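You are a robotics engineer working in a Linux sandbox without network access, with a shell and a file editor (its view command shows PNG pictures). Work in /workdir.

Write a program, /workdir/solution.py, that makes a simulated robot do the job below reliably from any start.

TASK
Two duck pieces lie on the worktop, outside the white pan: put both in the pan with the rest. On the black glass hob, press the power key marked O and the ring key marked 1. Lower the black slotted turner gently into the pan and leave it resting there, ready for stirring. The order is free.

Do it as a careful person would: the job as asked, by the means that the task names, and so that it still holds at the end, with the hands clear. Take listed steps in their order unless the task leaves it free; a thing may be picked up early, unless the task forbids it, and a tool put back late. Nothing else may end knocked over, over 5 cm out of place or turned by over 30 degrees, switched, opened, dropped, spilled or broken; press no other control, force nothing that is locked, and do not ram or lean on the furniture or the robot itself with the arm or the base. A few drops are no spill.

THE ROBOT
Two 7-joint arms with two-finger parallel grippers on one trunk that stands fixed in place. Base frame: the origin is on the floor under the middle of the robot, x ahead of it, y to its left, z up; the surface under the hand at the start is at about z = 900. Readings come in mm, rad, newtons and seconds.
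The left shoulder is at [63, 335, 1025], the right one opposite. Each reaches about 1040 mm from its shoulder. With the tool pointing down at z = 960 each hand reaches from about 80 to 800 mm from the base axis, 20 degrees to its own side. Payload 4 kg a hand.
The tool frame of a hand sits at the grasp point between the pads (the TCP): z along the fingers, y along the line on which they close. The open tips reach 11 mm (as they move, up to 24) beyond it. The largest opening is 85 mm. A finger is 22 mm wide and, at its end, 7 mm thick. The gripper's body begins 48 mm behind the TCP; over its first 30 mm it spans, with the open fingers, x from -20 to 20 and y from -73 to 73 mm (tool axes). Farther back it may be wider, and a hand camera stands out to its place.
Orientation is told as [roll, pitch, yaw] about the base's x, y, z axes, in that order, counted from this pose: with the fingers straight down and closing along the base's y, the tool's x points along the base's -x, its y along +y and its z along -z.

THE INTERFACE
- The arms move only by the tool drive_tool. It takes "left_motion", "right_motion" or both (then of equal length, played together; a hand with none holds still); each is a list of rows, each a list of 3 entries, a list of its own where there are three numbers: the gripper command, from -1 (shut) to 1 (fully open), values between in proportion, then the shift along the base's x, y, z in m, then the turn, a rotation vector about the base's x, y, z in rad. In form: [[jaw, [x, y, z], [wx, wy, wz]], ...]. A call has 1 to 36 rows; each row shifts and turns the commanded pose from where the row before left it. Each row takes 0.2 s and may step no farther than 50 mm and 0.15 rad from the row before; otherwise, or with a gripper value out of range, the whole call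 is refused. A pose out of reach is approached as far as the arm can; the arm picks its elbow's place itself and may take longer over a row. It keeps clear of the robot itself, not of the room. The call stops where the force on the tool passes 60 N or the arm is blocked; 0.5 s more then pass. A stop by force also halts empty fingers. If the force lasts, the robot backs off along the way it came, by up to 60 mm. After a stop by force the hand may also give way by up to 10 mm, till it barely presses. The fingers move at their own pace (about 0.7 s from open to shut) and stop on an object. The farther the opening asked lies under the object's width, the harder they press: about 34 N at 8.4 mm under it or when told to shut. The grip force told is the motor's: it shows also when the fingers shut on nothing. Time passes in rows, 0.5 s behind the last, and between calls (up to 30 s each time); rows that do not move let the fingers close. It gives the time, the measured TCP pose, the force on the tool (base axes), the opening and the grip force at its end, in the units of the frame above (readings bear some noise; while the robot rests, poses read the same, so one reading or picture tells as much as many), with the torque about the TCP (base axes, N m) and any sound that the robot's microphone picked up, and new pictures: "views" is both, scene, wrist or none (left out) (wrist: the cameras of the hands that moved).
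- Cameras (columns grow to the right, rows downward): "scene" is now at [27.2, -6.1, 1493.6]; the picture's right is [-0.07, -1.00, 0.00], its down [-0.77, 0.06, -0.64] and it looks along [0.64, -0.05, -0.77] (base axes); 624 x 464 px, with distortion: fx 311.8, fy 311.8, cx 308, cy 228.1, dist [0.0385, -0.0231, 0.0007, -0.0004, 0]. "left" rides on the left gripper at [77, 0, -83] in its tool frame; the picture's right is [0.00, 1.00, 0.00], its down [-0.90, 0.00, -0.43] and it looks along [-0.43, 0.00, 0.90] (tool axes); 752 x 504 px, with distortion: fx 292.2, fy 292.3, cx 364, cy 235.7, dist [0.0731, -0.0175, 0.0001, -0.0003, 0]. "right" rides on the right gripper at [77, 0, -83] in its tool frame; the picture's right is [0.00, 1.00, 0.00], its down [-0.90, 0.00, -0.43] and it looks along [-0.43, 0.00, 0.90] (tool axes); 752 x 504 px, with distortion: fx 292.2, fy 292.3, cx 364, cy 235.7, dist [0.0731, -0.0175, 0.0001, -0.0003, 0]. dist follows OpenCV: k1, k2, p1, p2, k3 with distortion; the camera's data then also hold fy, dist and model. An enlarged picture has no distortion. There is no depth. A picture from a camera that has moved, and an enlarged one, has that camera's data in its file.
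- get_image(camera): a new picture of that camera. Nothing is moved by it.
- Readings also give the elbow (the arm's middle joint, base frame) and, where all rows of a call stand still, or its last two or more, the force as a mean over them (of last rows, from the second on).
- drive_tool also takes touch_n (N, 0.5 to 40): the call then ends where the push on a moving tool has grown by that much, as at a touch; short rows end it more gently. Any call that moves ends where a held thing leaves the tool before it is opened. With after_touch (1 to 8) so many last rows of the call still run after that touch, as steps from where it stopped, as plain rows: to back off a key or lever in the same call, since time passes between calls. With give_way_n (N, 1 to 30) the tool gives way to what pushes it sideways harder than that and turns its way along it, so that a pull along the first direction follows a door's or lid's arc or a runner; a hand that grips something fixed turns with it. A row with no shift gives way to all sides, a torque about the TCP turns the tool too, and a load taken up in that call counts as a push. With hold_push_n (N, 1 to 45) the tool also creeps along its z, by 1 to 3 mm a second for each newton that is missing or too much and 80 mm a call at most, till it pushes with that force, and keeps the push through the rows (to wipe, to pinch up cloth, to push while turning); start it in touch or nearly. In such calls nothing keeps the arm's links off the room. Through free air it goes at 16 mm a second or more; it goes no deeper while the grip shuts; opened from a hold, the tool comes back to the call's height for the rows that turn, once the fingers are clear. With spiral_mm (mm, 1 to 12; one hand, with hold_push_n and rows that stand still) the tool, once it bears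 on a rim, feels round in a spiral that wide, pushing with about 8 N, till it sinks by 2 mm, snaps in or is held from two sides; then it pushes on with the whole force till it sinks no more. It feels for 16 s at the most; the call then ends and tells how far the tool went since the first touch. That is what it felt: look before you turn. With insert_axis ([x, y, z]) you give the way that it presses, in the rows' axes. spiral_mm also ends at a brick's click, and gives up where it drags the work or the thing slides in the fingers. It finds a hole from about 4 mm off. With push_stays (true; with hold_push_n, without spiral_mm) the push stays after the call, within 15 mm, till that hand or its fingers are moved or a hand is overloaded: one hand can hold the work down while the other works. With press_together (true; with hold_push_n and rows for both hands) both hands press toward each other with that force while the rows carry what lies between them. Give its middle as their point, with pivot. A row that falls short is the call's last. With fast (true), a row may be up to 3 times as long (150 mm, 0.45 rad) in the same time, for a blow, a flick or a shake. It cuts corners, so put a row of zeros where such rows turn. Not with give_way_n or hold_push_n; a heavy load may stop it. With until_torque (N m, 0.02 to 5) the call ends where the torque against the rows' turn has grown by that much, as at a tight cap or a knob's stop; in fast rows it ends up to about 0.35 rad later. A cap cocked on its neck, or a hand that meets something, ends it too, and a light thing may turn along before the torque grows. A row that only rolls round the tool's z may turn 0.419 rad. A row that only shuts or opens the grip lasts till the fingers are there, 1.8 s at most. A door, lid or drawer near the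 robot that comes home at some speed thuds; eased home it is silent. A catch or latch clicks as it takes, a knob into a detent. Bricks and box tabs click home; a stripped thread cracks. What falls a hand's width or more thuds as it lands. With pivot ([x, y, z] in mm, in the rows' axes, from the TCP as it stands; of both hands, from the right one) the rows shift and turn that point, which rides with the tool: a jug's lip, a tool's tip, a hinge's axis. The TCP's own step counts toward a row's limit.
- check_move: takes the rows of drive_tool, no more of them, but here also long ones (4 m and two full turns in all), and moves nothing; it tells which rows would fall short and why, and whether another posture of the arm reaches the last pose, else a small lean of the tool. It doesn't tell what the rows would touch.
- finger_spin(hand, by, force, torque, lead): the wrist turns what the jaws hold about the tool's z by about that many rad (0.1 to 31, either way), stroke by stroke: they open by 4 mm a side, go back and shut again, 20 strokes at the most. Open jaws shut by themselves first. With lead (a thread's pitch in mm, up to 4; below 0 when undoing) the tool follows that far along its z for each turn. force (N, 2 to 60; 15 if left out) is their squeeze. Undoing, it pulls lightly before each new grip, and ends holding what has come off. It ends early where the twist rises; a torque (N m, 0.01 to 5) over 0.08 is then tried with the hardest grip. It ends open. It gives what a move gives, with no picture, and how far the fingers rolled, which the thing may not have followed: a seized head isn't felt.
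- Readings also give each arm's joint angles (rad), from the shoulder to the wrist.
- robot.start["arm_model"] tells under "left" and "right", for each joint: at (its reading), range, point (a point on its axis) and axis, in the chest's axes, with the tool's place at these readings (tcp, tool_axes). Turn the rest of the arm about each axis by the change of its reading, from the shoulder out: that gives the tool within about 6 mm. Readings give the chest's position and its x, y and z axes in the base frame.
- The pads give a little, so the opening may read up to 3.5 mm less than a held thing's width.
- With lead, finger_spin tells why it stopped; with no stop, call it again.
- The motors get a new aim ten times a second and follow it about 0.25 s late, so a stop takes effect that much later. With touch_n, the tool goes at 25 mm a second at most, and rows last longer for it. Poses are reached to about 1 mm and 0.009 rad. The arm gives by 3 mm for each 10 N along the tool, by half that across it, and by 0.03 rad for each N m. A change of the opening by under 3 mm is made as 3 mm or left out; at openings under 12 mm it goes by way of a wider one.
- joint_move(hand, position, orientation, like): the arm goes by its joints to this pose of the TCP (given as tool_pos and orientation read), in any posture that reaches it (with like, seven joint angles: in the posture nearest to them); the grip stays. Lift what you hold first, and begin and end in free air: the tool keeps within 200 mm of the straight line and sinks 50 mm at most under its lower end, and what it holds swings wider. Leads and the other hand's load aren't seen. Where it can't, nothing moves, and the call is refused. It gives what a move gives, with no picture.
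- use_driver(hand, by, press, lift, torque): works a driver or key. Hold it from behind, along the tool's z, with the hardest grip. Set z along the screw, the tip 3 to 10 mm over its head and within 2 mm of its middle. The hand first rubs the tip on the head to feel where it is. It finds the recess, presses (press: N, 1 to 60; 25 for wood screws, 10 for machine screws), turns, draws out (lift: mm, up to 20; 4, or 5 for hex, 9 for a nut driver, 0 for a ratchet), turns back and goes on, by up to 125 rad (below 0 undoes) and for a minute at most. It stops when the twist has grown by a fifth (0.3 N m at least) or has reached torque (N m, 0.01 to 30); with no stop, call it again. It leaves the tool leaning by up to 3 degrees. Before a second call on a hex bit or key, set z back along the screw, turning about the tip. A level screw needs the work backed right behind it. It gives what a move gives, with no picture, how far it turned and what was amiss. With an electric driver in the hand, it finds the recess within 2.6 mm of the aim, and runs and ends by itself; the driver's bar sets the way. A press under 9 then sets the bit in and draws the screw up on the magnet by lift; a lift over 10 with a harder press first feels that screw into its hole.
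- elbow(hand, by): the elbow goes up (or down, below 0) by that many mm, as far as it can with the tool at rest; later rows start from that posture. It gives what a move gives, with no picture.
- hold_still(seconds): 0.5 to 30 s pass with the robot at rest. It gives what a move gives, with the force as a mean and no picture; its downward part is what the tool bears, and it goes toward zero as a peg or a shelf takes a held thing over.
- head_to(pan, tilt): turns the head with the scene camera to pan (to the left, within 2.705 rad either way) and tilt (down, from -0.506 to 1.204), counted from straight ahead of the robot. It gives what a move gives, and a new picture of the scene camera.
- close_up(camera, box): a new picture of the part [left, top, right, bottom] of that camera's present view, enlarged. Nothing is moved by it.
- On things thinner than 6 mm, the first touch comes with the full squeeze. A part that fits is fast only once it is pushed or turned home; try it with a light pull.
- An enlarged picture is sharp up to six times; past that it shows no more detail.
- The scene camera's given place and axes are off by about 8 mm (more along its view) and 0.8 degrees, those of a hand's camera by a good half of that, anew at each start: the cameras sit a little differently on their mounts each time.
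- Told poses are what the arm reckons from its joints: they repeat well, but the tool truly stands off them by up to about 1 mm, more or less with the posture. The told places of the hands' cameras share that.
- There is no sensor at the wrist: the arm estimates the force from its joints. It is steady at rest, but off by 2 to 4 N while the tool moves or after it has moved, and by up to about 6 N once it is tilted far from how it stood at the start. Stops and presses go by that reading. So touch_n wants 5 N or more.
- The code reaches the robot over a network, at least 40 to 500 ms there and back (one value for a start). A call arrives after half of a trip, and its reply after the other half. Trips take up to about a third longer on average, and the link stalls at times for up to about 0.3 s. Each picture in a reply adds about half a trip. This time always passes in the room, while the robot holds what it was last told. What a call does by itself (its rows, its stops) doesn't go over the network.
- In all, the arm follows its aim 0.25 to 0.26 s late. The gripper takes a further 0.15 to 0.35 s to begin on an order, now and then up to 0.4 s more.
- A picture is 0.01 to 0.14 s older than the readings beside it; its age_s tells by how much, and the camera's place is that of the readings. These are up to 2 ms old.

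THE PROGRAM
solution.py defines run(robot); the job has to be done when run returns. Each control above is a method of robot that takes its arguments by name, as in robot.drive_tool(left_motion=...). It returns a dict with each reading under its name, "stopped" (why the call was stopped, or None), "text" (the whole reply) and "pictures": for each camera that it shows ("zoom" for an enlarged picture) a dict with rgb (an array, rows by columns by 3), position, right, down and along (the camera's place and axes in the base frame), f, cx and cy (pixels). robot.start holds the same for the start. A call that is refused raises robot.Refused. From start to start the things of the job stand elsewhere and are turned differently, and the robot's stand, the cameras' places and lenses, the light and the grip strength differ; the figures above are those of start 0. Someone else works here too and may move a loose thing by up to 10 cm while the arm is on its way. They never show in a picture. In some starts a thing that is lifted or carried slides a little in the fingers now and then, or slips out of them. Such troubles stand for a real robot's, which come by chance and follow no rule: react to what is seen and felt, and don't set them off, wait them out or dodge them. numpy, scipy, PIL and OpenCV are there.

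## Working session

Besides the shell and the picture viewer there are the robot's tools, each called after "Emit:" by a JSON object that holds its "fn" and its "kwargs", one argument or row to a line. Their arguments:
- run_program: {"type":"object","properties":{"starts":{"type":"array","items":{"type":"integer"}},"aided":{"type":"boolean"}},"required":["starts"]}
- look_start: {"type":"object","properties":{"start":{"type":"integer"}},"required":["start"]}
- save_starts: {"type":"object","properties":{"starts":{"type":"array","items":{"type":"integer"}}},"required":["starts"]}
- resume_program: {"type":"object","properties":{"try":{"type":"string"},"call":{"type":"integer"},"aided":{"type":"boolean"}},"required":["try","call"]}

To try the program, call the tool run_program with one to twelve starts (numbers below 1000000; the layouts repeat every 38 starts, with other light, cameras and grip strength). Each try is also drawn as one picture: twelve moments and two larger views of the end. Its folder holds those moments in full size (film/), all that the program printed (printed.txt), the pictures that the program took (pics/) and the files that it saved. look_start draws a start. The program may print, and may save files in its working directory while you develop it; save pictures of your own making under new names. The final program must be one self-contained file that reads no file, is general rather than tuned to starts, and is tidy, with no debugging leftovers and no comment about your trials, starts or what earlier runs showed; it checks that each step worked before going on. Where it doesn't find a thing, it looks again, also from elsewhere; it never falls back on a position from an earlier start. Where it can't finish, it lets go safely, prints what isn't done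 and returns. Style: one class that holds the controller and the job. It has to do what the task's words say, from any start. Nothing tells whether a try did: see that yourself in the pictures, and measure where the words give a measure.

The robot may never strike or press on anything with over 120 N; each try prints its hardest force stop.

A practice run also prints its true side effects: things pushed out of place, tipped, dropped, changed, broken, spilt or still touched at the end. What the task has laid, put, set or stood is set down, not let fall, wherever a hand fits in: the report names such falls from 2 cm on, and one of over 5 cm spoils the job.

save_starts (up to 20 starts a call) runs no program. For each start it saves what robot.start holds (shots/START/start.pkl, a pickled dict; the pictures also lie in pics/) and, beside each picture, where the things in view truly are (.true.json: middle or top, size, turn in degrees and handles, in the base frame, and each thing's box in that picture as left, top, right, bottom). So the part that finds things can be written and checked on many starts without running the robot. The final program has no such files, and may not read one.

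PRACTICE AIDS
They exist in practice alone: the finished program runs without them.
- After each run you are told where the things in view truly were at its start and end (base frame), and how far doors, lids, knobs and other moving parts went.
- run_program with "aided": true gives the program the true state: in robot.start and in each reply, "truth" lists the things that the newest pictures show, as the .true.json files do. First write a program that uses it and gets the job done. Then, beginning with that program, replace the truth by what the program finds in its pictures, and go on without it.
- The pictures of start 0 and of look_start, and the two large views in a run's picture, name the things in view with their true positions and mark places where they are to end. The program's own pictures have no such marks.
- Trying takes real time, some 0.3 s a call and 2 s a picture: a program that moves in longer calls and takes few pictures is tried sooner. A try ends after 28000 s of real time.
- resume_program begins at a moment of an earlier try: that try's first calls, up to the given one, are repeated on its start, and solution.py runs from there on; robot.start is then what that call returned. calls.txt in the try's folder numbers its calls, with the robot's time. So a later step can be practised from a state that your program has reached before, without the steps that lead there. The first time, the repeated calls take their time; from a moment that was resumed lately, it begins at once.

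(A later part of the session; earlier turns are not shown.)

View /workdir/dev/v.png

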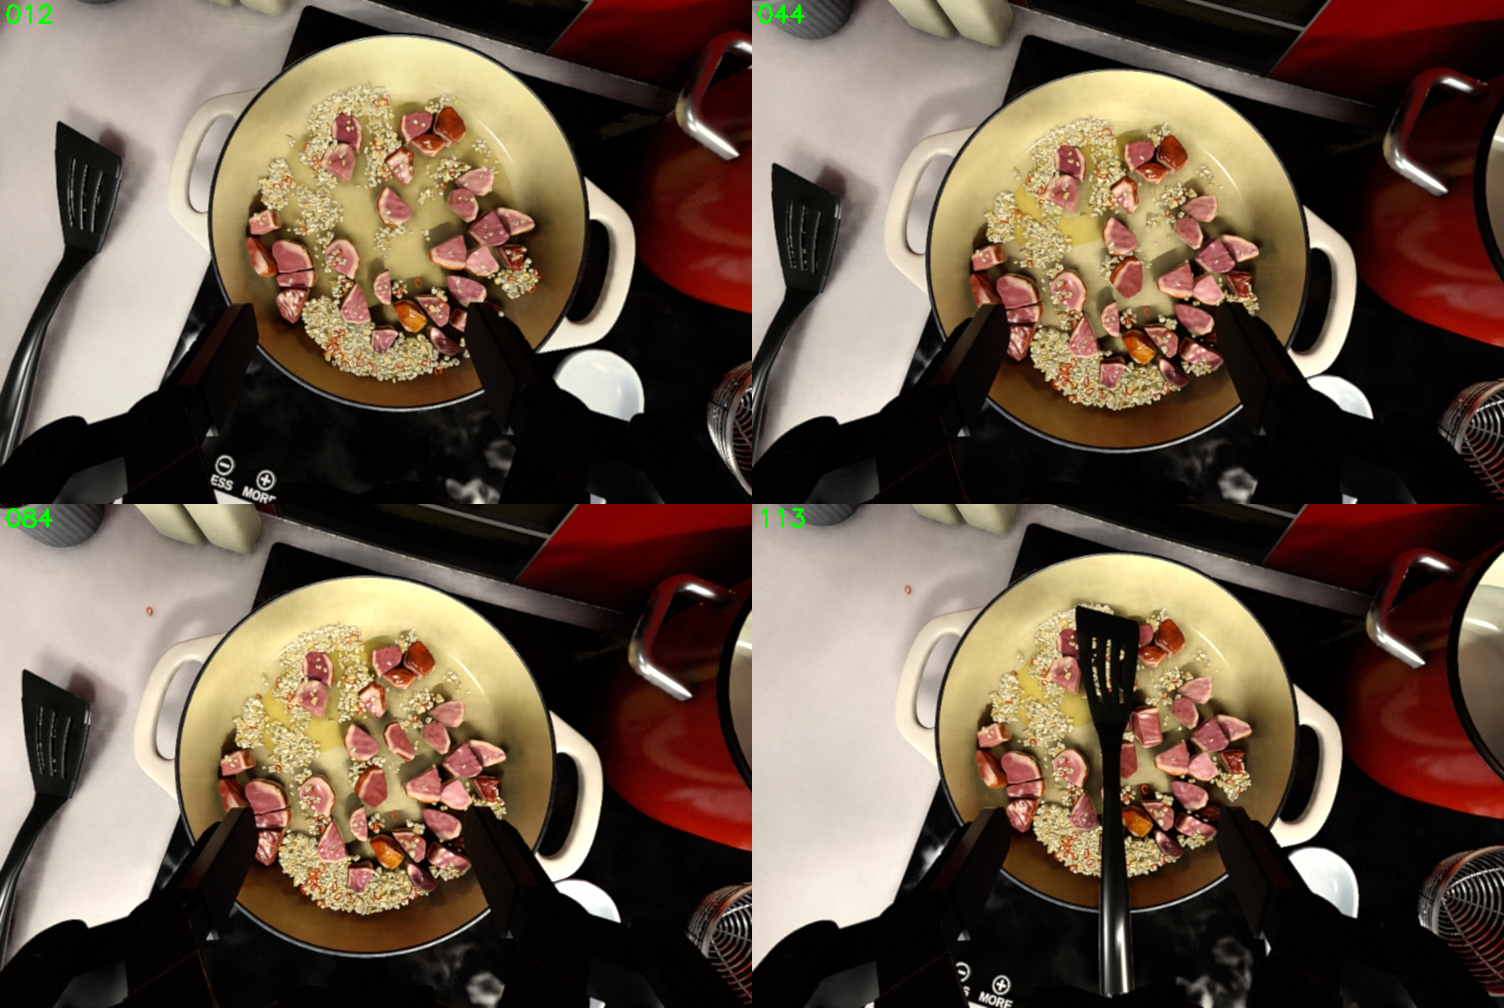

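View /workdir/dev/v2.png

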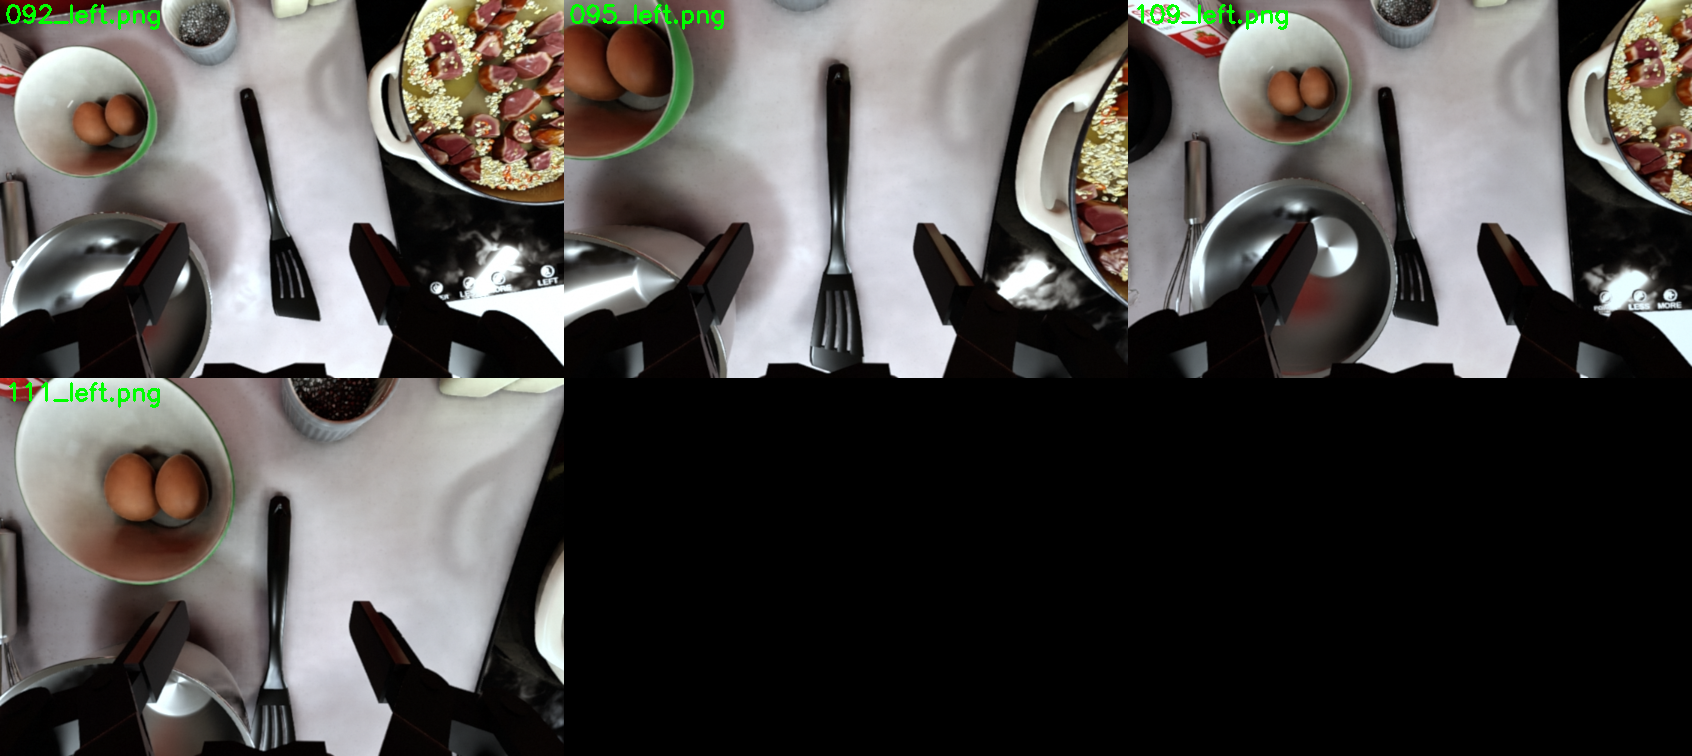

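Emit:
{"fn": "run_program", "kwargs": {
  "starts": [109,110,111,113,114,115,116,117,118,119,120,121]
}}

```text
start 109: the program ran to its end; ended at 211 s after 110 calls; force stops 0; side effects: none; picture: runs/038_start109/film.png
truly, at the start (base frame, mm): duck piece middle [325.0, -125.0, 914.0], turned -138.0 degrees; shallow casserole pan middle [785.0, -158.0, 934.0], turned -90.0 degrees; duck piece middle [414.0, 3.0, 912.0], turned 44.0 degrees; hob power key middle [524.0, -40.0, 905.0], slid to -0.0 (shut 0.0, open 2.0); left zone key middle [524.0, -190.0, 905.0], slid to -0.0 (shut 0.0, open 2.0); slotted turner middle [643.0, 89.0, 916.0], turned -5.0 degrees; middle zone key middle [524.0, -245.0, 905.0], slid to -0.0 (shut 0.0, open 2.0); right zone key middle [524.0, -300.0, 905.0], slid to -0.0 (shut 0.0, open 2.0); plus key middle [524.0, -125.0, 905.0], slid to -0.0 (shut 0.0, open 2.0); minus key middle [524.0, -85.0, 905.0], slid to -0.0 (shut 0.0, open 2.0); spoon rest middle [643.0, -375.0, 915.0], turned -89.0 degrees; duck piece middle [680.0, -184.0, 921.0], turned -90.0 degrees; duck piece middle [695.0, -238.0, 921.0], turned -90.0 degrees; duck piece middle [705.0, -201.0, 923.0], turned -90.0 degrees; duck piece middle [701.0, -155.0, 919.0], turned -90.0 degrees; duck piece middle [719.0, -255.0, 924.0], turned -90.0 degrees
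truly, at the end (base frame, mm): duck piece middle [832.0, -174.0, 925.0], turned -133.0 degrees; shallow casserole pan middle [785.0, -158.0, 934.0], turned -90.0 degrees; duck piece middle [772.0, -178.0, 924.0], turned 78.0 degrees; hob power key middle [524.0, -40.0, 905.0], slid to -0.0 (shut 0.0, open 2.0); left zone key middle [524.0, -190.0, 905.0], slid to -0.0 (shut 0.0, open 2.0); slotted turner middle [738.0, -167.0, 955.0], turned 15.0 degrees; measuring jug middle [600.0, 665.0, 972.0], turned -102.0 degrees; wire skimmer middle [676.0, -612.0, 916.0], turned -114.0 degrees; whisk middle [650.0, 520.0, 927.0], turned 178.0 degrees; steel mixing bowl middle [615.0, 350.0, 950.0], turned -90.0 degrees; spoon rest middle [643.0, -375.0, 915.0], turned -89.0 degrees; right zone key middle [524.0, -300.0, 905.0], slid to -0.0 (shut 0.0, open 2.0); kettle switch middle [739.0, 680.0, 938.0], turned to 0.0 degrees (shut 0.0, open 14.0); kettle lid middle [842.0, 639.0, 1115.0], turned to -0.0 degrees (shut 0.0, open 82.0); middle zone key middle [524.0, -245.0, 905.0], slid to -0.0 (shut 0.0, open 2.0); kettle middle [820.0, 621.0, 1014.0], turned -140.0 degrees
truly, parts that move: hob power key slides from 0 (shut) to 2 (open) mm: -0 at the start, -0 to 1.5 on the way, -0 at the end; left zone key slides from 0 (shut) to 2 (open) mm: -0 at the start, -0 to 1.4 on the way, -0 at the end; middle zone key slides from 0 (shut) to 2 (open) mm: -0 at the start, -0 to -0 on the way, -0 at the end; right zone key slides from 0 (shut) to 2 (open) mm: -0 at the start, -0 to -0 on the way, -0 at the end; plus key slides from 0 (shut) to 2 (open) mm: -0 at the start, -0 to -0 on the way, -0 at the end; minus key slides from 0 (shut) to 2 (open) mm: -0 at the start, -0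 to -0 on the way, -0 at the end; kettle switch turns from 0 (shut) to 14 (open) degrees: 0 at the start, 0 to 0 on the way, 0 at the end; kettle lid turns from 0 (shut) to 82 (open) degrees: -0 at the start, -0 to -0 on the way, -0 at the end
All done.

start 110: the program ran to its end; ended at 247 s after 116 calls; force stops 0; side effects: none; picture: runs/038_start110/film.png
truly, at the start (base frame, mm): duck piece middle [358.0, 161.0, 914.0], turned -138.0 degrees; shallow casserole pan middle [785.0, -158.0, 934.0], turned -90.0 degrees; duck piece middle [453.0, -109.0, 912.0], turned 115.0 degrees; hob power key middle [524.0, -40.0, 905.0], slid to -0.0 (shut 0.0, open 2.0); left zone key middle [524.0, -190.0, 905.0], slid to -0.0 (shut 0.0, open 2.0); slotted turner middle [706.0, 175.0, 916.0], turned -3.0 degrees; middle zone key middle [524.0, -245.0, 905.0], slid to -0.0 (shut 0.0, open 2.0); right zone key middle [524.0, -300.0, 905.0], slid to -0.0 (shut 0.0, open 2.0); plus key middle [524.0, -125.0, 905.0], slid to -0.0 (shut 0.0, open 2.0); minus key middle [524.0, -85.0, 905.0], slid to -0.0 (shut 0.0, open 2.0); spoon rest middle [643.0, -375.0, 915.0], turned -89.0 degrees; duck piece middle [680.0, -184.0, 921.0], turned -90.0 degrees; duck piece middle [695.0, -238.0, 921.0], turned -90.0 degrees; duck piece middle [705.0, -201.0, 923.0], turned -90.0 degrees; duck piece middle [701.0, -155.0, 919.0], turned -90.0 degrees; duck piece middle [719.0, -255.0, 924.0], turned -90.0 degrees
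truly, at the end (base frame, mm): duck piece middle [802.0, -186.0, 924.0], turned -90.0 degrees; shallow casserole pan middle [785.0, -158.0, 934.0], turned -90.0 degrees; duck piece middle [766.0, -175.0, 924.0], turned 100.0 degrees; hob power key middle [524.0, -40.0, 905.0], slid to -0.0 (shut 0.0, open 2.0); left zone key middle [524.0, -190.0, 905.0], slid to -0.0 (shut 0.0, open 2.0); slotted turner middle [740.0, -166.0, 954.0], turned 16.0 degrees; measuring jug middle [600.0, 665.0, 972.0], turned -102.0 degrees; wire skimmer middle [676.0, -612.0, 916.0], turned -114.0 degrees; whisk middle [650.0, 520.0, 927.0], turned 178.0 degrees; steel mixing bowl middle [615.0, 350.0, 950.0], turned -90.0 degrees; spoon rest middle [643.0, -375.0, 915.0], turned -89.0 degrees; right zone key middle [524.0, -300.0, 905.0], slid to -0.0 (shut 0.0, open 2.0); kettle switch middle [739.0, 680.0, 938.0], turned to 0.0 degrees (shut 0.0, open 14.0); kettle lid middle [842.0, 639.0, 1115.0], turned to -0.0 degrees (shut 0.0, open 82.0); middle zone key middle [524.0, -245.0, 905.0], slid to -0.0 (shut 0.0, open 2.0); kettle middle [820.0, 621.0, 1014.0], turned -140.0 degrees
truly, parts that move: hob power key slides from 0 (shut) to 2 (open) mm: -0 at the start, -0 to 1.4 on the way, -0 at the end; left zone key slides from 0 (shut) to 2 (open) mm: -0 at the start, -0 to 1.5 on the way, -0 at the end; middle zone key slides from 0 (shut) to 2 (open) mm: -0 at the start, -0 to -0 on the way, -0 at the end; right zone key slides from 0 (shut) to 2 (open) mm: -0 at the start, -0 to -0 on the way, -0 at the end; plus key slides from 0 (shut) to 2 (open) mm: -0 at the start, -0 to -0 on the way, -0 at the end; minus key slides from 0 (shut) to 2 (open) mm: -0 at the start, -0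 to -0 on the way, -0 at the end; kettle switch turns from 0 (shut) to 14 (open) degrees: 0 at the start, 0 to 0 on the way, 0 at the end; kettle lid turns from 0 (shut) to 82 (open) degrees: -0 at the start, -0 to -0 on the way, -0 at the end
All done.

start 111: the program ran to its end; ended at 212 s after 112 calls; force stops 0; side effects: none; picture: runs/038_start111/film.png
truly, at the start (base frame, mm): duck piece middle [374.0, 269.0, 914.0], turned -78.0 degrees; shallow casserole pan middle [785.0, -158.0, 934.0], turned -90.0 degrees; duck piece middle [280.0, 63.0, 912.0], turned 36.0 degrees; hob power key middle [524.0, -40.0, 905.0], slid to -0.0 (shut 0.0, open 2.0); left zone key middle [524.0, -190.0, 905.0], slid to -0.0 (shut 0.0, open 2.0); slotted turner middle [658.0, 167.0, 916.0], turned -2.0 degrees; middle zone key middle [524.0, -245.0, 905.0], slid to -0.0 (shut 0.0, open 2.0); right zone key middle [524.0, -300.0, 905.0], slid to -0.0 (shut 0.0, open 2.0); plus key middle [524.0, -125.0, 905.0], slid to -0.0 (shut 0.0, open 2.0); minus key middle [524.0, -85.0, 905.0], slid to -0.0 (shut 0.0, open 2.0); duck piece middle [680.0, -184.0, 921.0], turned -90.0 degrees; duck piece middle [695.0, -238.0, 921.0], turned -90.0 degrees; spoon rest middle [643.0, -375.0, 915.0], turned -89.0 degrees; duck piece middle [701.0, -155.0, 919.0], turned -90.0 degrees; duck piece middle [705.0, -201.0, 923.0], turned -90.0 degrees; duck piece middle [684.0, -94.0, 924.0], turned -90.0 degrees
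truly, at the end (base frame, mm): duck piece middle [808.0, -196.0, 926.0], turned -137.0 degrees; shallow casserole pan middle [785.0, -158.0, 934.0], turned -90.0 degrees; duck piece middle [757.0, -187.0, 922.0], turned 53.0 degrees; hob power key middle [524.0, -40.0, 905.0], slid to -0.0 (shut 0.0, open 2.0); left zone key middle [524.0, -190.0, 905.0], slid to -0.0 (shut 0.0, open 2.0); slotted turner middle [738.0, -172.0, 955.0], turned 14.0 degrees; measuring jug middle [600.0, 665.0, 972.0], turned -102.0 degrees; wire skimmer middle [676.0, -612.0, 916.0], turned -114.0 degrees; whisk middle [650.0, 520.0, 927.0], turned 178.0 degrees; steel mixing bowl middle [615.0, 350.0, 950.0], turned -90.0 degrees; spoon rest middle [643.0, -375.0, 915.0], turned -89.0 degrees; right zone key middle [524.0, -300.0, 905.0], slid to -0.0 (shut 0.0, open 2.0); kettle switch middle [739.0, 680.0, 938.0], turned to 0.0 degrees (shut 0.0, open 14.0); kettle lid middle [842.0, 639.0, 1115.0], turned to -0.0 degrees (shut 0.0, open 82.0); middle zone key middle [524.0, -245.0, 905.0], slid to -0.0 (shut 0.0, open 2.0); kettle middle [820.0, 621.0, 1014.0], turned -140.0 degrees
truly, parts that move: hob power key slides from 0 (shut) to 2 (open) mm: -0 at the start, -0 to 1.4 on the way, -0 at the end; left zone key slides from 0 (shut) to 2 (open) mm: -0 at the start, -0 to 1.5 on the way, -0 at the end; middle zone key slides from 0 (shut) to 2 (open) mm: -0 at the start, -0 to -0 on the way, -0 at the end; right zone key slides from 0 (shut) to 2 (open) mm: -0 at the start, -0 to -0 on the way, -0 at the end; plus key slides from 0 (shut) to 2 (open) mm: -0 at the start, -0 to -0 on the way, -0 at the end; minus key slides from 0 (shut) to 2 (open) mm: -0 at the start, -0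 to -0 on the way, -0 at the end; kettle switch turns from 0 (shut) to 14 (open) degrees: 0 at the start, 0 to 0 on the way, 0 at the end; kettle lid turns from 0 (shut) to 82 (open) degrees: -0 at the start, -0 to -0 on the way, -0 at the end
All done.

start 113: the program ran to its end; ended at 256 s after 125 calls; force stops 0; side effects: none; picture: runs/038_start113/film.png
truly, at the start (base frame, mm): duck piece middle [450.0, 276.0, 914.0], turned -36.0 degrees; shallow casserole pan middle [785.0, -108.0, 934.0], turned -90.0 degrees; duck piece middle [420.0, 61.0, 912.0], turned 4.0 degrees; hob power key middle [524.0, 10.0, 905.0], slid to -0.0 (shut 0.0, open 2.0); left zone key middle [524.0, -140.0, 905.0], slid to -0.0 (shut 0.0, open 2.0); slotted turner middle [658.0, 217.0, 916.0], turned -2.0 degrees; middle zone key middle [524.0, -195.0, 905.0], slid to -0.0 (shut 0.0, open 2.0); plus key middle [524.0, -75.0, 905.0], slid to -0.0 (shut 0.0, open 2.0); right zone key middle [524.0, -250.0, 905.0], slid to -0.0 (shut 0.0, open 2.0); minus key middle [524.0, -35.0, 905.0], slid to -0.0 (shut 0.0, open 2.0); duck piece middle [680.0, -134.0, 921.0], turned -90.0 degrees
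truly, at the end (base frame, mm): duck piece middle [758.0, -133.0, 924.0], turned -157.0 degrees; shallow casserole pan middle [785.0, -108.0, 934.0], turned -90.0 degrees; duck piece middle [807.0, -145.0, 923.0], turned -160.0 degrees; hob power key middle [524.0, 10.0, 905.0], slid to -0.0 (shut 0.0, open 2.0); left zone key middle [524.0, -140.0, 905.0], slid to -0.0 (shut 0.0, open 2.0); slotted turner middle [742.0, -121.0, 954.0], turned 16.0 degrees; measuring jug middle [600.0, 715.0, 972.0], turned -102.0 degrees; steel mixing bowl middle [615.0, 400.0, 950.0], turned -90.0 degrees; whisk middle [650.0, 570.0, 927.0], turned 178.0 degrees; wire skimmer middle [676.0, -562.0, 916.0], turned -114.0 degrees; spoon rest middle [643.0, -325.0, 915.0], turned -89.0 degrees; kettle switch middle [739.0, 730.0, 938.0], turned to 0.0 degrees (shut 0.0, open 14.0); right zone key middle [524.0, -250.0, 905.0], slid to -0.0 (shut 0.0, open 2.0); trivet middle [600.0, -850.0, 909.0], turned -90.0 degrees; kettle lid middle [842.0, 689.0, 1115.0], turned to -0.0 degrees (shut 0.0, open 82.0); kettle middle [820.0, 671.0, 1014.0], turned -140.0 degrees
truly, parts that move: hob power key slides from 0 (shut) to 2 (open) mm: -0 at the start, -0 to 1.5 on the way, -0 at the end; left zone key slides from 0 (shut) to 2 (open) mm: -0 at the start, -0 to 1.4 on the way, -0 at the end; middle zone key slides from 0 (shut) to 2 (open) mm: -0 at the start, -0 to -0 on the way, -0 at the end; plus key slides from 0 (shut) to 2 (open) mm: -0 at the start, -0 to -0 on the way, -0 at the end; right zone key slides from 0 (shut) to 2 (open) mm: -0 at the start, -0 to -0 on the way, -0 at the end; minus key slides from 0 (shut) to 2 (open) mm: -0 at the start, -0 to -0 on the way, -0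 at the end; kettle switch turns from 0 (shut) to 14 (open) degrees: 0 at the start, 0 to 0 on the way, 0 at the end; kettle lid turns from 0 (shut) to 82 (open) degrees: -0 at the start, -0 to -0 on the way, -0 at the end
Turner: it slipped out of the fingers
All done.

start 114: the program ran to its end; ended at 284 s after 141 calls; force stops 0; side effects: none; picture: runs/038_start114/film.png
truly, at the start (base frame, mm): duck piece middle [424.0, -65.0, 914.0], turned -74.0 degrees; shallow casserole pan middle [835.0, -158.0, 934.0], turned -90.0 degrees; duck piece middle [324.0, 19.0, 912.0], turned 102.0 degrees; hob power key middle [574.0, -40.0, 905.0], slid to -0.0 (shut 0.0, open 2.0); left zone key middle [574.0, -190.0, 905.0], slid to -0.0 (shut 0.0, open 2.0); slotted turner middle [733.0, 147.0, 916.0], turned 170.0 degrees; plus key middle [574.0, -125.0, 905.0], slid to -0.0 (shut 0.0, open 2.0); minus key middle [574.0, -85.0, 905.0], slid to -0.0 (shut 0.0, open 2.0); middle zone key middle [574.0, -245.0, 905.0], slid to -0.0 (shut 0.0, open 2.0); right zone key middle [574.0, -300.0, 905.0], slid to -0.0 (shut 0.0, open 2.0); steel mixing bowl middle [665.0, 350.0, 950.0], turned -90.0 degrees
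truly, at the end (base frame, mm): duck piece middle [819.0, -177.0, 926.0], turned -137.0 degrees; shallow casserole pan middle [835.0, -158.0, 934.0], turned -90.0 degrees; duck piece middle [881.0, -191.0, 927.0], turned 147.0 degrees; hob power key middle [574.0, -40.0, 905.0], slid to -0.0 (shut 0.0, open 2.0); left zone key middle [574.0, -190.0, 905.0], slid to -0.0 (shut 0.0, open 2.0); slotted turner middle [787.0, -166.0, 955.0], turned 13.0 degrees; measuring jug middle [650.0, 665.0, 972.0], turned -102.0 degrees; steel mixing bowl middle [665.0, 350.0, 950.0], turned -90.0 degrees; wire skimmer middle [726.0, -612.0, 916.0], turned -114.0 degrees; whisk middle [700.0, 520.0, 927.0], turned 178.0 degrees; right zone key middle [574.0, -300.0, 905.0], slid to -0.0 (shut 0.0, open 2.0); spoon rest middle [693.0, -375.0, 915.0], turned -89.0 degrees; kettle switch middle [789.0, 680.0, 938.0], turned to 0.0 degrees (shut 0.0, open 14.0); middle zone key middle [574.0, -245.0, 905.0], slid to -0.0 (shut 0.0, open 2.0); top pan drawer unit pan drawer middle [589.0, -400.0, 776.0], slid to 0.0 (shut 0.0, open 635.0)
truly, parts that move: hob power key slides from 0 (shut) to 2 (open) mm: -0 at the start, -0 to 1.5 on the way, -0 at the end; left zone key slides from 0 (shut) to 2 (open) mm: -0 at the start, -0 to 1.4 on the way, -0 at the end; plus key slides from 0 (shut) to 2 (open) mm: -0 at the start, -0 to -0 on the way, -0 at the end; minus key slides from 0 (shut) to 2 (open) mm: -0 at the start, -0 to -0 on the way, -0 at the end; middle zone key slides from 0 (shut) to 2 (open) mm: -0 at the start, -0 to -0 on the way, -0 at the end; right zone key slides from 0 (shut) to 2 (open) mm: -0 at the start, -0 to -0 on the way, -0 at the end; kettle switch turns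 from 0 (shut) to 14 (open) degrees: 0 at the start, 0 to 0 on the way, 0 at the end; top pan drawer unit pan drawer slides from 0 (shut) to 635 (open) mm: 0 at the start, 0 to 0 on the way, 0 at the end
All done.

start 115: the program ran to its end; ended at 246 s after 115 calls; force stops 0; side effects: duck broken; picture: runs/038_start115/film.png
truly, at the start (base frame, mm): duck piece middle [359.0, 72.0, 914.0], turned -92.0 degrees; shallow casserole pan middle [835.0, -158.0, 934.0], turned -90.0 degrees; duck piece middle [417.0, 100.0, 912.0], turned -91.0 degrees; hob power key middle [574.0, -40.0, 905.0], slid to -0.0 (shut 0.0, open 2.0); left zone key middle [574.0, -190.0, 905.0], slid to -0.0 (shut 0.0, open 2.0); slotted turner middle [691.0, 109.0, 916.0], turned -6.0 degrees; middle zone key middle [574.0, -245.0, 905.0], slid to -0.0 (shut 0.0, open 2.0); plus key middle [574.0, -125.0, 905.0], slid to -0.0 (shut 0.0, open 2.0); right zone key middle [574.0, -300.0, 905.0], slid to -0.0 (shut 0.0, open 2.0); minus key middle [574.0, -85.0, 905.0], slid to -0.0 (shut 0.0, open 2.0); duck piece middle [730.0, -184.0, 921.0], turned -90.0 degrees; duck piece middle [745.0, -238.0, 921.0], turned -90.0 degrees; duck piece middle [734.0, -94.0, 924.0], turned -90.0 degrees; duck piece middle [751.0, -155.0, 919.0], turned -90.0 degrees; duck piece middle [755.0, -201.0, 923.0], turned -90.0 degrees; spoon rest middle [693.0, -375.0, 915.0], turned -89.0 degrees
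truly, at the end (base frame, mm): duck piece middle [874.0, -170.0, 925.0], turned -149.0 degrees; shallow casserole pan middle [835.0, -158.0, 934.0], turned -90.0 degrees; hob power key middle [574.0, -40.0, 905.0], slid to -0.0 (shut 0.0, open 2.0); left zone key middle [574.0, -190.0, 905.0], slid to -0.0 (shut 0.0, open 2.0); slotted turner middle [788.0, -159.0, 954.0], turned 17.0 degrees; measuring jug middle [650.0, 665.0, 972.0], turned -102.0 degrees; steel mixing bowl middle [665.0, 350.0, 950.0], turned -90.0 degrees; wire skimmer middle [726.0, -612.0, 916.0], turned -114.0 degrees; whisk middle [700.0, 520.0, 927.0], turned 178.0 degrees; right zone key middle [574.0, -300.0, 905.0], slid to -0.0 (shut 0.0, open 2.0); spoon rest middle [693.0, -375.0, 915.0], turned -89.0 degrees; kettle switch middle [789.0, 680.0, 938.0], turned to 0.0 degrees (shut 0.0, open 14.0); middle zone key middle [574.0, -245.0, 905.0], slid to -0.0 (shut 0.0, open 2.0); top pan drawer unit pan drawer middle [589.0, -400.0, 776.0], slid to 0.0 (shut 0.0, open 635.0)
truly, parts that move: hob power key slides from 0 (shut) to 2 (open) mm: -0 at the start, -0 to 1.3 on the way, -0 at the end; left zone key slides from 0 (shut) to 2 (open) mm: -0 at the start, -0 to 1.3 on the way, -0 at the end; middle zone key slides from 0 (shut) to 2 (open) mm: -0 at the start, -0 to -0 on the way, -0 at the end; plus key slides from 0 (shut) to 2 (open) mm: -0 at the start, -0 to -0 on the way, -0 at the end; right zone key slides from 0 (shut) to 2 (open) mm: -0 at the start, -0 to -0 on the way, -0 at the end; minus key slides from 0 (shut) to 2 (open) mm: -0 at the start, -0 to -0 on the way, -0 at the end; kettle switch turns from 0 (shut) to 14 (open) degrees: 0 at the start, 0 to 0 on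 the way, 0 at the end; top pan drawer unit pan drawer slides from 0 (shut) to 635 (open) mm: 0 at the start, 0 to 0 on the way, 0 at the end
All done.

start 116: the program ran to its end; ended at 227 s after 117 calls; force stops 0; side effects: none; picture: runs/038_start116/film.png
truly, at the start (base frame, mm): duck piece middle [373.0, -64.0, 914.0], turned 92.0 degrees; shallow casserole pan middle [835.0, -108.0, 934.0], turned -90.0 degrees; duck piece middle [315.0, 53.0, 912.0], turned 174.0 degrees; hob power key middle [574.0, 10.0, 905.0], slid to -0.0 (shut 0.0, open 2.0); left zone key middle [574.0, -140.0, 905.0], slid to -0.0 (shut 0.0, open 2.0); slotted turner middle [576.0, 157.0, 916.0], turned 3.0 degrees; middle zone key middle [574.0, -195.0, 905.0], slid to -0.0 (shut 0.0, open 2.0); plus key middle [574.0, -75.0, 905.0], slid to -0.0 (shut 0.0, open 2.0); right zone key middle [574.0, -250.0, 905.0], slid to -0.0 (shut 0.0, open 2.0); minus key middle [574.0, -35.0, 905.0], slid to -0.0 (shut 0.0, open 2.0)
truly, at the end (base frame, mm): duck piece middle [866.0, -128.0, 929.0], turned 84.0 degrees; shallow casserole pan middle [835.0, -108.0, 934.0], turned -90.0 degrees; hob power key middle [574.0, 10.0, 905.0], slid to -0.0 (shut 0.0, open 2.0); left zone key middle [574.0, -140.0, 905.0], slid to -0.0 (shut 0.0, open 2.0); slotted turner middle [787.0, -114.0, 956.0], turned 19.0 degrees; measuring jug middle [650.0, 715.0, 972.0], turned -102.0 degrees; steel mixing bowl middle [665.0, 400.0, 950.0], turned -90.0 degrees; whisk middle [700.0, 570.0, 927.0], turned 178.0 degrees; wire skimmer middle [726.0, -562.0, 916.0], turned -114.0 degrees; right zone key middle [574.0, -250.0, 905.0], slid to -0.0 (shut 0.0, open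 2.0); spoon rest middle [693.0, -325.0, 915.0], turned -89.0 degrees; trivet middle [650.0, -850.0, 909.0], turned -90.0 degrees; kettle switch middle [789.0, 730.0, 938.0], turned to 0.0 degrees (shut 0.0, open 14.0)
truly, parts that move: hob power key slides from 0 (shut) to 2 (open) mm: -0 at the start, -0 to 0.9 on the way, -0 at the end; left zone key slides from 0 (shut) to 2 (open) mm: -0 at the start, -0 to 1.4 on the way, -0 at the end; middle zone key slides from 0 (shut) to 2 (open) mm: -0 at the start, -0 to -0 on the way, -0 at the end; plus key slides from 0 (shut) to 2 (open) mm: -0 at the start, -0 to -0 on the way, -0 at the end; right zone key slides from 0 (shut) to 2 (open) mm: -0 at the start, -0 to -0 on the way, -0 at the end; minus key slides from 0 (shut) to 2 (open) mm: -0 at the start, -0 to -0 on the way, -0 at the end; kettle switch turns from 0 (shut) to 14 (open) degrees: 0 at the start, 0 to 0 on the way, 0 at the end; top drawer unit drawer slides from 0 (shut) to 635 (open) mm: 0 at the start, 0 to 0 on the way, 0 at the end
All done.

start 117: the program ran to its end; ended at 262 s after 116 calls; force stops 0; side effects: none; picture: runs/038_start117/film.png
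truly, at the start (base frame, mm): duck piece middle [326.0, -200.0, 914.0], turned -34.0 degrees; shallow casserole pan middle [785.0, -158.0, 934.0], turned -90.0 degrees; duck piece middle [250.0, -244.0, 912.0], turned -105.0 degrees; hob power key middle [524.0, -40.0, 905.0], slid to -0.0 (shut 0.0, open 2.0); left zone key middle [524.0, -190.0, 905.0], slid to -0.0 (shut 0.0, open 2.0); slotted turner middle [658.0, 167.0, 916.0], turned -2.0 degrees; minus key middle [524.0, -85.0, 905.0], slid to -0.0 (shut 0.0, open 2.0); plus key middle [524.0, -125.0, 905.0], slid to -0.0 (shut 0.0, open 2.0); duck piece middle [684.0, -94.0, 924.0], turned -90.0 degrees; right zone key middle [524.0, -300.0, 905.0], slid to -0.0 (shut 0.0, open 2.0); duck piece middle [714.0, -55.0, 924.0], turned -90.0 degrees; middle zone key middle [524.0, -245.0, 905.0], slid to -0.0 (shut 0.0, open 2.0); duck piece middle [706.0, -91.0, 920.0], turned -90.0 degrees; duck piece middle [721.0, -82.0, 920.0], turned -90.0 degrees; duck piece middle [745.0, -46.0, 925.0], turned -90.0 degrees; steel mixing bowl middle [615.0, 350.0, 950.0], turned -90.0 degrees
truly, at the end (base frame, mm): duck piece middle [796.0, -188.0, 925.0], turned -99.0 degrees; shallow casserole pan middle [785.0, -158.0, 934.0], turned -90.0 degrees; duck piece middle [761.0, -171.0, 924.0], turned -89.0 degrees; hob power key middle [524.0, -40.0, 905.0], slid to -0.0 (shut 0.0, open 2.0); left zone key middle [524.0, -190.0, 905.0], slid to -0.0 (shut 0.0, open 2.0); slotted turner middle [741.0, -167.0, 954.0], turned 13.0 degrees; measuring jug middle [600.0, 665.0, 972.0], turned -102.0 degrees; wire skimmer middle [676.0, -612.0, 916.0], turned -114.0 degrees; whisk middle [650.0, 520.0, 927.0], turned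 178.0 degrees; steel mixing bowl middle [615.0, 350.0, 950.0], turned -90.0 degrees; spoon rest middle [643.0, -375.0, 915.0], turned -89.0 degrees; right zone key middle [524.0, -300.0, 905.0], slid to -0.0 (shut 0.0, open 2.0); kettle switch middle [739.0, 680.0, 938.0], turned to 0.0 degrees (shut 0.0, open 14.0); kettle lid middle [842.0, 639.0, 1115.0], turned to -0.0 degrees (shut 0.0, open 82.0); middle zone key middle [524.0, -245.0, 905.0], slid to -0.0 (shut 0.0, open 2.0); kettle middle [820.0, 621.0, 1014.0], turned -140.0 degrees
truly, parts that move: hob power key slides from 0 (shut) to 2 (open) mm: -0 at the start, -0 to 1.4 on the way, -0 at the end; left zone key slides from 0 (shut) to 2 (open) mm: -0 at the start, -0 to 1.4 on the way, -0 at the end; minus key slides from 0 (shut) to 2 (open) mm: -0 at the start, -0 to -0 on the way, -0 at the end; plus key slides from 0 (shut) to 2 (open) mm: -0 at the start, -0 to -0 on the way, -0 at the end; right zone key slides from 0 (shut) to 2 (open) mm: -0 at the start, -0 to -0 on the way, -0 at the end; middle zone key slides from 0 (shut) to 2 (open) mm: -0 at the start, -0 to -0 on the way, -0 at the end; kettle switch turns from 0 (shut) to 14 (open) degrees: 0 at the start, 0 to 0 on the way, 0 at the end; kettle lid turns from 0 (shut) to 82 (open) degrees: -0 at the start, -0 to -0 on the way, -0 at the end
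All done.

start 118: the program ran to its end; ended at 295 s after 148 calls; force stops 0; side effects: none; picture: runs/038_start118/film.png
truly, at the start (base frame, mm): duck piece middle [274.0, 45.0, 914.0], turned -11.0 degrees; shallow casserole pan middle [785.0, -158.0, 934.0], turned -90.0 degrees; duck piece middle [373.0, -157.0, 912.0], turned 119.0 degrees; hob power key middle [524.0, -40.0, 905.0], slid to -0.0 (shut 0.0, open 2.0); left zone key middle [524.0, -190.0, 905.0], slid to -0.0 (shut 0.0, open 2.0); slotted turner middle [660.0, 140.0, 916.0], turned -178.0 degrees; middle zone key middle [524.0, -245.0, 905.0], slid to -0.0 (shut 0.0, open 2.0); right zone key middle [524.0, -300.0, 905.0], slid to -0.0 (shut 0.0, open 2.0); plus key middle [524.0, -125.0, 905.0], slid to -0.0 (shut 0.0, open 2.0); minus key middle [524.0, -85.0, 905.0], slid to -0.0 (shut 0.0, open 2.0); duck piece middle [680.0, -184.0, 921.0], turned -90.0 degrees; spoon rest middle [643.0, -375.0, 915.0], turned -89.0 degrees; duck piece middle [695.0, -238.0, 921.0], turned -90.0 degrees; duck piece middle [705.0, -201.0, 923.0], turned -90.0 degrees; duck piece middle [701.0, -155.0, 919.0], turned -90.0 degrees; duck piece middle [684.0, -94.0, 924.0], turned -90.0 degrees
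truly, at the end (base frame, mm): duck piece middle [805.0, -181.0, 925.0], turned -130.0 degrees; shallow casserole pan middle [785.0, -158.0, 934.0], turned -90.0 degrees; duck piece middle [759.0, -181.0, 922.0], turned 58.0 degrees; hob power key middle [524.0, -40.0, 905.0], slid to -0.0 (shut 0.0, open 2.0); left zone key middle [524.0, -190.0, 905.0], slid to -0.0 (shut 0.0, open 2.0); slotted turner middle [740.0, -166.0, 954.0], turned 13.0 degrees; measuring jug middle [600.0, 665.0, 972.0], turned -102.0 degrees; wire skimmer middle [676.0, -612.0, 916.0], turned -114.0 degrees; whisk middle [650.0, 520.0, 927.0], turned 178.0 degrees; steel mixing bowl middle [615.0, 350.0, 950.0], turned -90.0 degrees; spoon rest middle [643.0, -375.0, 915.0], turned -89.0 degrees; right zone key middle [524.0, -300.0, 905.0], slid to -0.0 (shut 0.0, open 2.0); kettle switch middle [739.0, 680.0, 938.0], turned to 0.0 degrees (shut 0.0, open 14.0); kettle lid middle [842.0, 639.0, 1115.0], turned to -0.0 degrees (shut 0.0, open 82.0); middle zone key middle [524.0, -245.0, 905.0], slid to -0.0 (shut 0.0, open 2.0); kettle middle [820.0, 621.0, 1014.0], turned -140.0 degrees
truly, parts that move: hob power key slides from 0 (shut) to 2 (open) mm: -0 at the start, -0 to 1.4 on the way, -0 at the end; left zone key slides from 0 (shut) to 2 (open) mm: -0 at the start, -0 to 1.5 on the way, -0 at the end; middle zone key slides from 0 (shut) to 2 (open) mm: -0 at the start, -0 to -0 on the way, -0 at the end; right zone key slides from 0 (shut) to 2 (open) mm: -0 at the start, -0 to -0 on the way, -0 at the end; plus key slides from 0 (shut) to 2 (open) mm: -0 at the start, -0 to -0 on the way, -0 at the end; minus key slides from 0 (shut) to 2 (open) mm: -0 at the start, -0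 to -0 on the way, -0 at the end; kettle switch turns from 0 (shut) to 14 (open) degrees: 0 at the start, 0 to 0 on the way, 0 at the end; kettle lid turns from 0 (shut) to 82 (open) degrees: -0 at the start, -0 to -0 on the way, -0 at the end
Turner: the fingers shut at 0 mm
All done.

start 119: the program ran to its end; ended at 246 s after 117 calls; force stops 0; side effects: duck broken; picture: runs/038_start119/film.png
truly, at the start (base frame, mm): duck piece middle [432.0, -17.0, 914.0], turned -6.0 degrees; shallow casserole pan middle [835.0, -158.0, 934.0], turned -90.0 degrees; duck piece middle [509.0, -271.0, 912.0], turned -95.0 degrees; hob power key middle [574.0, -40.0, 905.0], slid to -0.0 (shut 0.0, open 2.0); left zone key middle [574.0, -190.0, 905.0], slid to -0.0 (shut 0.0, open 2.0); slotted turner middle [703.0, 103.0, 916.0], turned 1.0 degrees; right zone key middle [574.0, -300.0, 905.0], slid to -0.0 (shut 0.0, open 2.0); middle zone key middle [574.0, -245.0, 905.0], slid to -0.0 (shut 0.0, open 2.0); minus key middle [574.0, -85.0, 905.0], slid to -0.0 (shut 0.0, open 2.0); plus key middle [574.0, -125.0, 905.0], slid to -0.0 (shut 0.0, open 2.0); spoon rest middle [693.0, -375.0, 915.0], turned -89.0 degrees
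truly, at the end (base frame, mm): duck piece middle [846.0, -197.0, 926.0], turned 44.0 degrees; shallow casserole pan middle [835.0, -158.0, 934.0], turned -90.0 degrees; duck piece middle [808.0, -184.0, 922.0], turned -165.0 degrees; hob power key middle [574.0, -40.0, 905.0], slid to -0.0 (shut 0.0, open 2.0); left zone key middle [574.0, -190.0, 905.0], slid to -0.0 (shut 0.0, open 2.0); slotted turner middle [790.0, -168.0, 954.0], turned 13.0 degrees; measuring jug middle [650.0, 665.0, 972.0], turned -102.0 degrees; steel mixing bowl middle [665.0, 350.0, 950.0], turned -90.0 degrees; wire skimmer middle [726.0, -612.0, 916.0], turned -114.0 degrees; whisk middle [700.0, 520.0, 927.0], turned 178.0 degrees; right zone key middle [574.0, -300.0, 905.0], slid to -0.0 (shut 0.0, open 2.0); spoon rest middle [693.0, -375.0, 915.0], turned -89.0 degrees; kettle switch middle [789.0, 680.0, 938.0], turned to 0.0 degrees (shut 0.0, open 14.0); middle zone key middle [574.0, -245.0, 905.0], slid to -0.0 (shut 0.0, open 2.0); top pan drawer unit pan drawer middle [589.0, -400.0, 776.0], slid to 0.0 (shut 0.0, open 635.0)
truly, parts that move: hob power key slides from 0 (shut) to 2 (open) mm: -0 at the start, -0 to 1.5 on the way, -0 at the end; left zone key slides from 0 (shut) to 2 (open) mm: -0 at the start, -0 to 1 on the way, -0 at the end; right zone key slides from 0 (shut) to 2 (open) mm: -0 at the start, -0 to -0 on the way, -0 at the end; middle zone key slides from 0 (shut) to 2 (open) mm: -0 at the start, -0 to -0 on the way, -0 at the end; minus key slides from 0 (shut) to 2 (open) mm: -0 at the start, -0 to -0 on the way, -0 at the end; plus key slides from 0 (shut) to 2 (open) mm: -0 at the start, -0 to -0 on the way, -0 at the end; kettle switch turns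 from 0 (shut) to 14 (open) degrees: 0 at the start, 0 to 0 on the way, 0 at the end; top pan drawer unit pan drawer slides from 0 (shut) to 635 (open) mm: 0 at the start, 0 to 0 on the way, 0 at the end
All done.

start 120: the program ran to its end; ended at 250 s after 132 calls; force stops 0; side effects: none; picture: runs/038_start120/film.png
truly, at the start (base frame, mm): duck piece middle [275.0, -142.0, 914.0], turned -114.0 degrees; shallow casserole pan middle [785.0, -158.0, 934.0], turned -90.0 degrees; duck piece middle [302.0, 122.0, 912.0], turned -102.0 degrees; hob power key middle [524.0, -40.0, 905.0], slid to -0.0 (shut 0.0, open 2.0); left zone key middle [524.0, -190.0, 905.0], slid to -0.0 (shut 0.0, open 2.0); slotted turner middle [665.0, 96.0, 916.0], turned -7.0 degrees; minus key middle [524.0, -85.0, 905.0], slid to -0.0 (shut 0.0, open 2.0); plus key middle [524.0, -125.0, 905.0], slid to -0.0 (shut 0.0, open 2.0); middle zone key middle [524.0, -245.0, 905.0], slid to -0.0 (shut 0.0, open 2.0); right zone key middle [524.0, -300.0, 905.0], slid to -0.0 (shut 0.0, open 2.0); steel mixing bowl middle [615.0, 350.0, 950.0], turned -90.0 degrees; duck piece middle [684.0, -94.0, 924.0], turned -90.0 degrees; duck piece middle [714.0, -55.0, 924.0], turned -90.0 degrees; duck piece middle [706.0, -91.0, 920.0], turned -90.0 degrees
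truly, at the end (base frame, mm): duck piece middle [802.0, -186.0, 925.0], turned -104.0 degrees; shallow casserole pan middle [785.0, -158.0, 934.0], turned -90.0 degrees; duck piece middle [756.0, -175.0, 923.0], turned -83.0 degrees; hob power key middle [524.0, -40.0, 905.0], slid to -0.0 (shut 0.0, open 2.0); left zone key middle [524.0, -190.0, 905.0], slid to -0.0 (shut 0.0, open 2.0); slotted turner middle [733.0, -170.0, 955.0], turned 15.0 degrees; measuring jug middle [600.0, 665.0, 972.0], turned -102.0 degrees; wire skimmer middle [676.0, -612.0, 916.0], turned -114.0 degrees; whisk middle [650.0, 520.0, 927.0], turned 178.0 degrees; steel mixing bowl middle [615.0, 350.0, 950.0], turned -90.0 degrees; spoon rest middle [643.0, -375.0, 915.0], turned -89.0 degrees; right zone key middle [524.0, -300.0, 905.0], slid to -0.0 (shut 0.0, open 2.0); kettle switch middle [739.0, 680.0, 938.0], turned to 0.0 degrees (shut 0.0, open 14.0); kettle lid middle [842.0, 639.0, 1115.0], turned to -0.0 degrees (shut 0.0, open 82.0); middle zone key middle [524.0, -245.0, 905.0], slid to -0.0 (shut 0.0, open 2.0); kettle middle [820.0, 621.0, 1014.0], turned -140.0 degrees
truly, parts that move: hob power key slides from 0 (shut) to 2 (open) mm: -0 at the start, -0 to 1.5 on the way, -0 at the end; left zone key slides from 0 (shut) to 2 (open) mm: -0 at the start, -0 to 1.4 on the way, -0 at the end; minus key slides from 0 (shut) to 2 (open) mm: -0 at the start, -0 to -0 on the way, -0 at the end; plus key slides from 0 (shut) to 2 (open) mm: -0 at the start, -0 to -0 on the way, -0 at the end; middle zone key slides from 0 (shut) to 2 (open) mm: -0 at the start, -0 to -0 on the way, -0 at the end; right zone key slides from 0 (shut) to 2 (open) mm: -0 at the start, -0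 to -0 on the way, -0 at the end; kettle switch turns from 0 (shut) to 14 (open) degrees: 0 at the start, 0 to 0 on the way, 0 at the end; kettle lid turns from 0 (shut) to 82 (open) degrees: -0 at the start, -0 to -0 on the way, -0 at the end
Turner: the fingers shut at 0 mm
All done.

start 121: the program ran to its end; ended at 261 s after 132 calls; force stops 0; side effects: none; picture: runs/038_start121/film.png
truly, at the start (base frame, mm): duck piece middle [251.0, -73.0, 914.0], turned -82.0 degrees; shallow casserole pan middle [785.0, -208.0, 934.0], turned -90.0 degrees; duck piece middle [339.0, -312.0, 912.0], turned -140.0 degrees; hob power key middle [524.0, -90.0, 905.0], slid to -0.0 (shut 0.0, open 2.0); left zone key middle [524.0, -240.0, 905.0], slid to -0.0 (shut 0.0, open 2.0); slotted turner middle [592.0, 131.0, 916.0], turned -173.0 degrees; middle zone key middle [524.0, -295.0, 905.0], slid to -0.0 (shut 0.0, open 2.0); right zone key middle [524.0, -350.0, 905.0], slid to -0.0 (shut 0.0, open 2.0); minus key middle [524.0, -135.0, 905.0], slid to -0.0 (shut 0.0, open 2.0); plus key middle [524.0, -175.0, 905.0], slid to -0.0 (shut 0.0, open 2.0); steel mixing bowl middle [615.0, 300.0, 950.0], turned -90.0 degrees; duck piece middle [713.0, -105.0, 924.0], turned -90.0 degrees; duck piece middle [684.0, -144.0, 924.0], turned -90.0 degrees; duck piece middle [706.0, -141.0, 920.0], turned -90.0 degrees; duck piece middle [745.0, -96.0, 925.0], turned -90.0 degrees; duck piece middle [721.0, -132.0, 920.0], turned -90.0 degrees
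truly, at the end (base frame, mm): duck piece middle [817.0, -242.0, 926.0], turned -116.0 degrees; shallow casserole pan middle [785.0, -208.0, 934.0], turned -90.0 degrees; duck piece middle [767.0, -229.0, 922.0], turned -176.0 degrees; hob power key middle [524.0, -90.0, 905.0], slid to -0.0 (shut 0.0, open 2.0); left zone key middle [524.0, -240.0, 905.0], slid to -0.0 (shut 0.0, open 2.0); slotted turner middle [739.0, -218.0, 955.0], turned 9.0 degrees; measuring jug middle [600.0, 615.0, 972.0], turned -102.0 degrees; right zone key middle [524.0, -350.0, 905.0], slid to -0.0 (shut 0.0, open 2.0); wire skimmer middle [676.0, -662.0, 916.0], turned -114.0 degrees; whisk middle [650.0, 470.0, 927.0], turned 178.0 degrees; spoon rest middle [643.0, -425.0, 915.0], turned -89.0 degrees; kettle switch middle [739.0, 630.0, 938.0], turned to 0.0 degrees (shut 0.0, open 14.0); steel mixing bowl middle [615.0, 300.0, 950.0], turned -90.0 degrees; middle zone key middle [524.0, -295.0, 905.0], slid to -0.0 (shut 0.0, open 2.0); kettle lid middle [842.0, 589.0, 1115.0], turned to -0.0 degrees (shut 0.0, open 82.0); top pan drawer unit pan drawer middle [539.0, -450.0, 776.0], slid to 0.0 (shut 0.0, open 635.0)
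truly, parts that move: hob power key slides from 0 (shut) to 2 (open) mm: -0 at the start, -0 to 1.4 on the way, -0 at the end; left zone key slides from 0 (shut) to 2 (open) mm: -0 at the start, -0 to 1.5 on the way, -0 at the end; middle zone key slides from 0 (shut) to 2 (open) mm: -0 at the start, -0 to -0 on the way, -0 at the end; right zone key slides from 0 (shut) to 2 (open) mm: -0 at the start, -0 to -0 on the way, -0 at the end; minus key slides from 0 (shut) to 2 (open) mm: -0 at the start, -0 to -0 on the way, -0 at the end; plus key slides from 0 (shut) to 2 (open) mm: -0 at the start, -0 to -0 on the way, -0 at the end; kettle switch turns from 0 (shut) to 14 (open) degrees: 0 at the start, 0 to 0 on the way, 0 at the end; top pan drawer unit pan drawer slides from 0 (shut) to 635 (open) mm: 0 at the start, 0 to 0 on the way, 0 at the end
All done.
```

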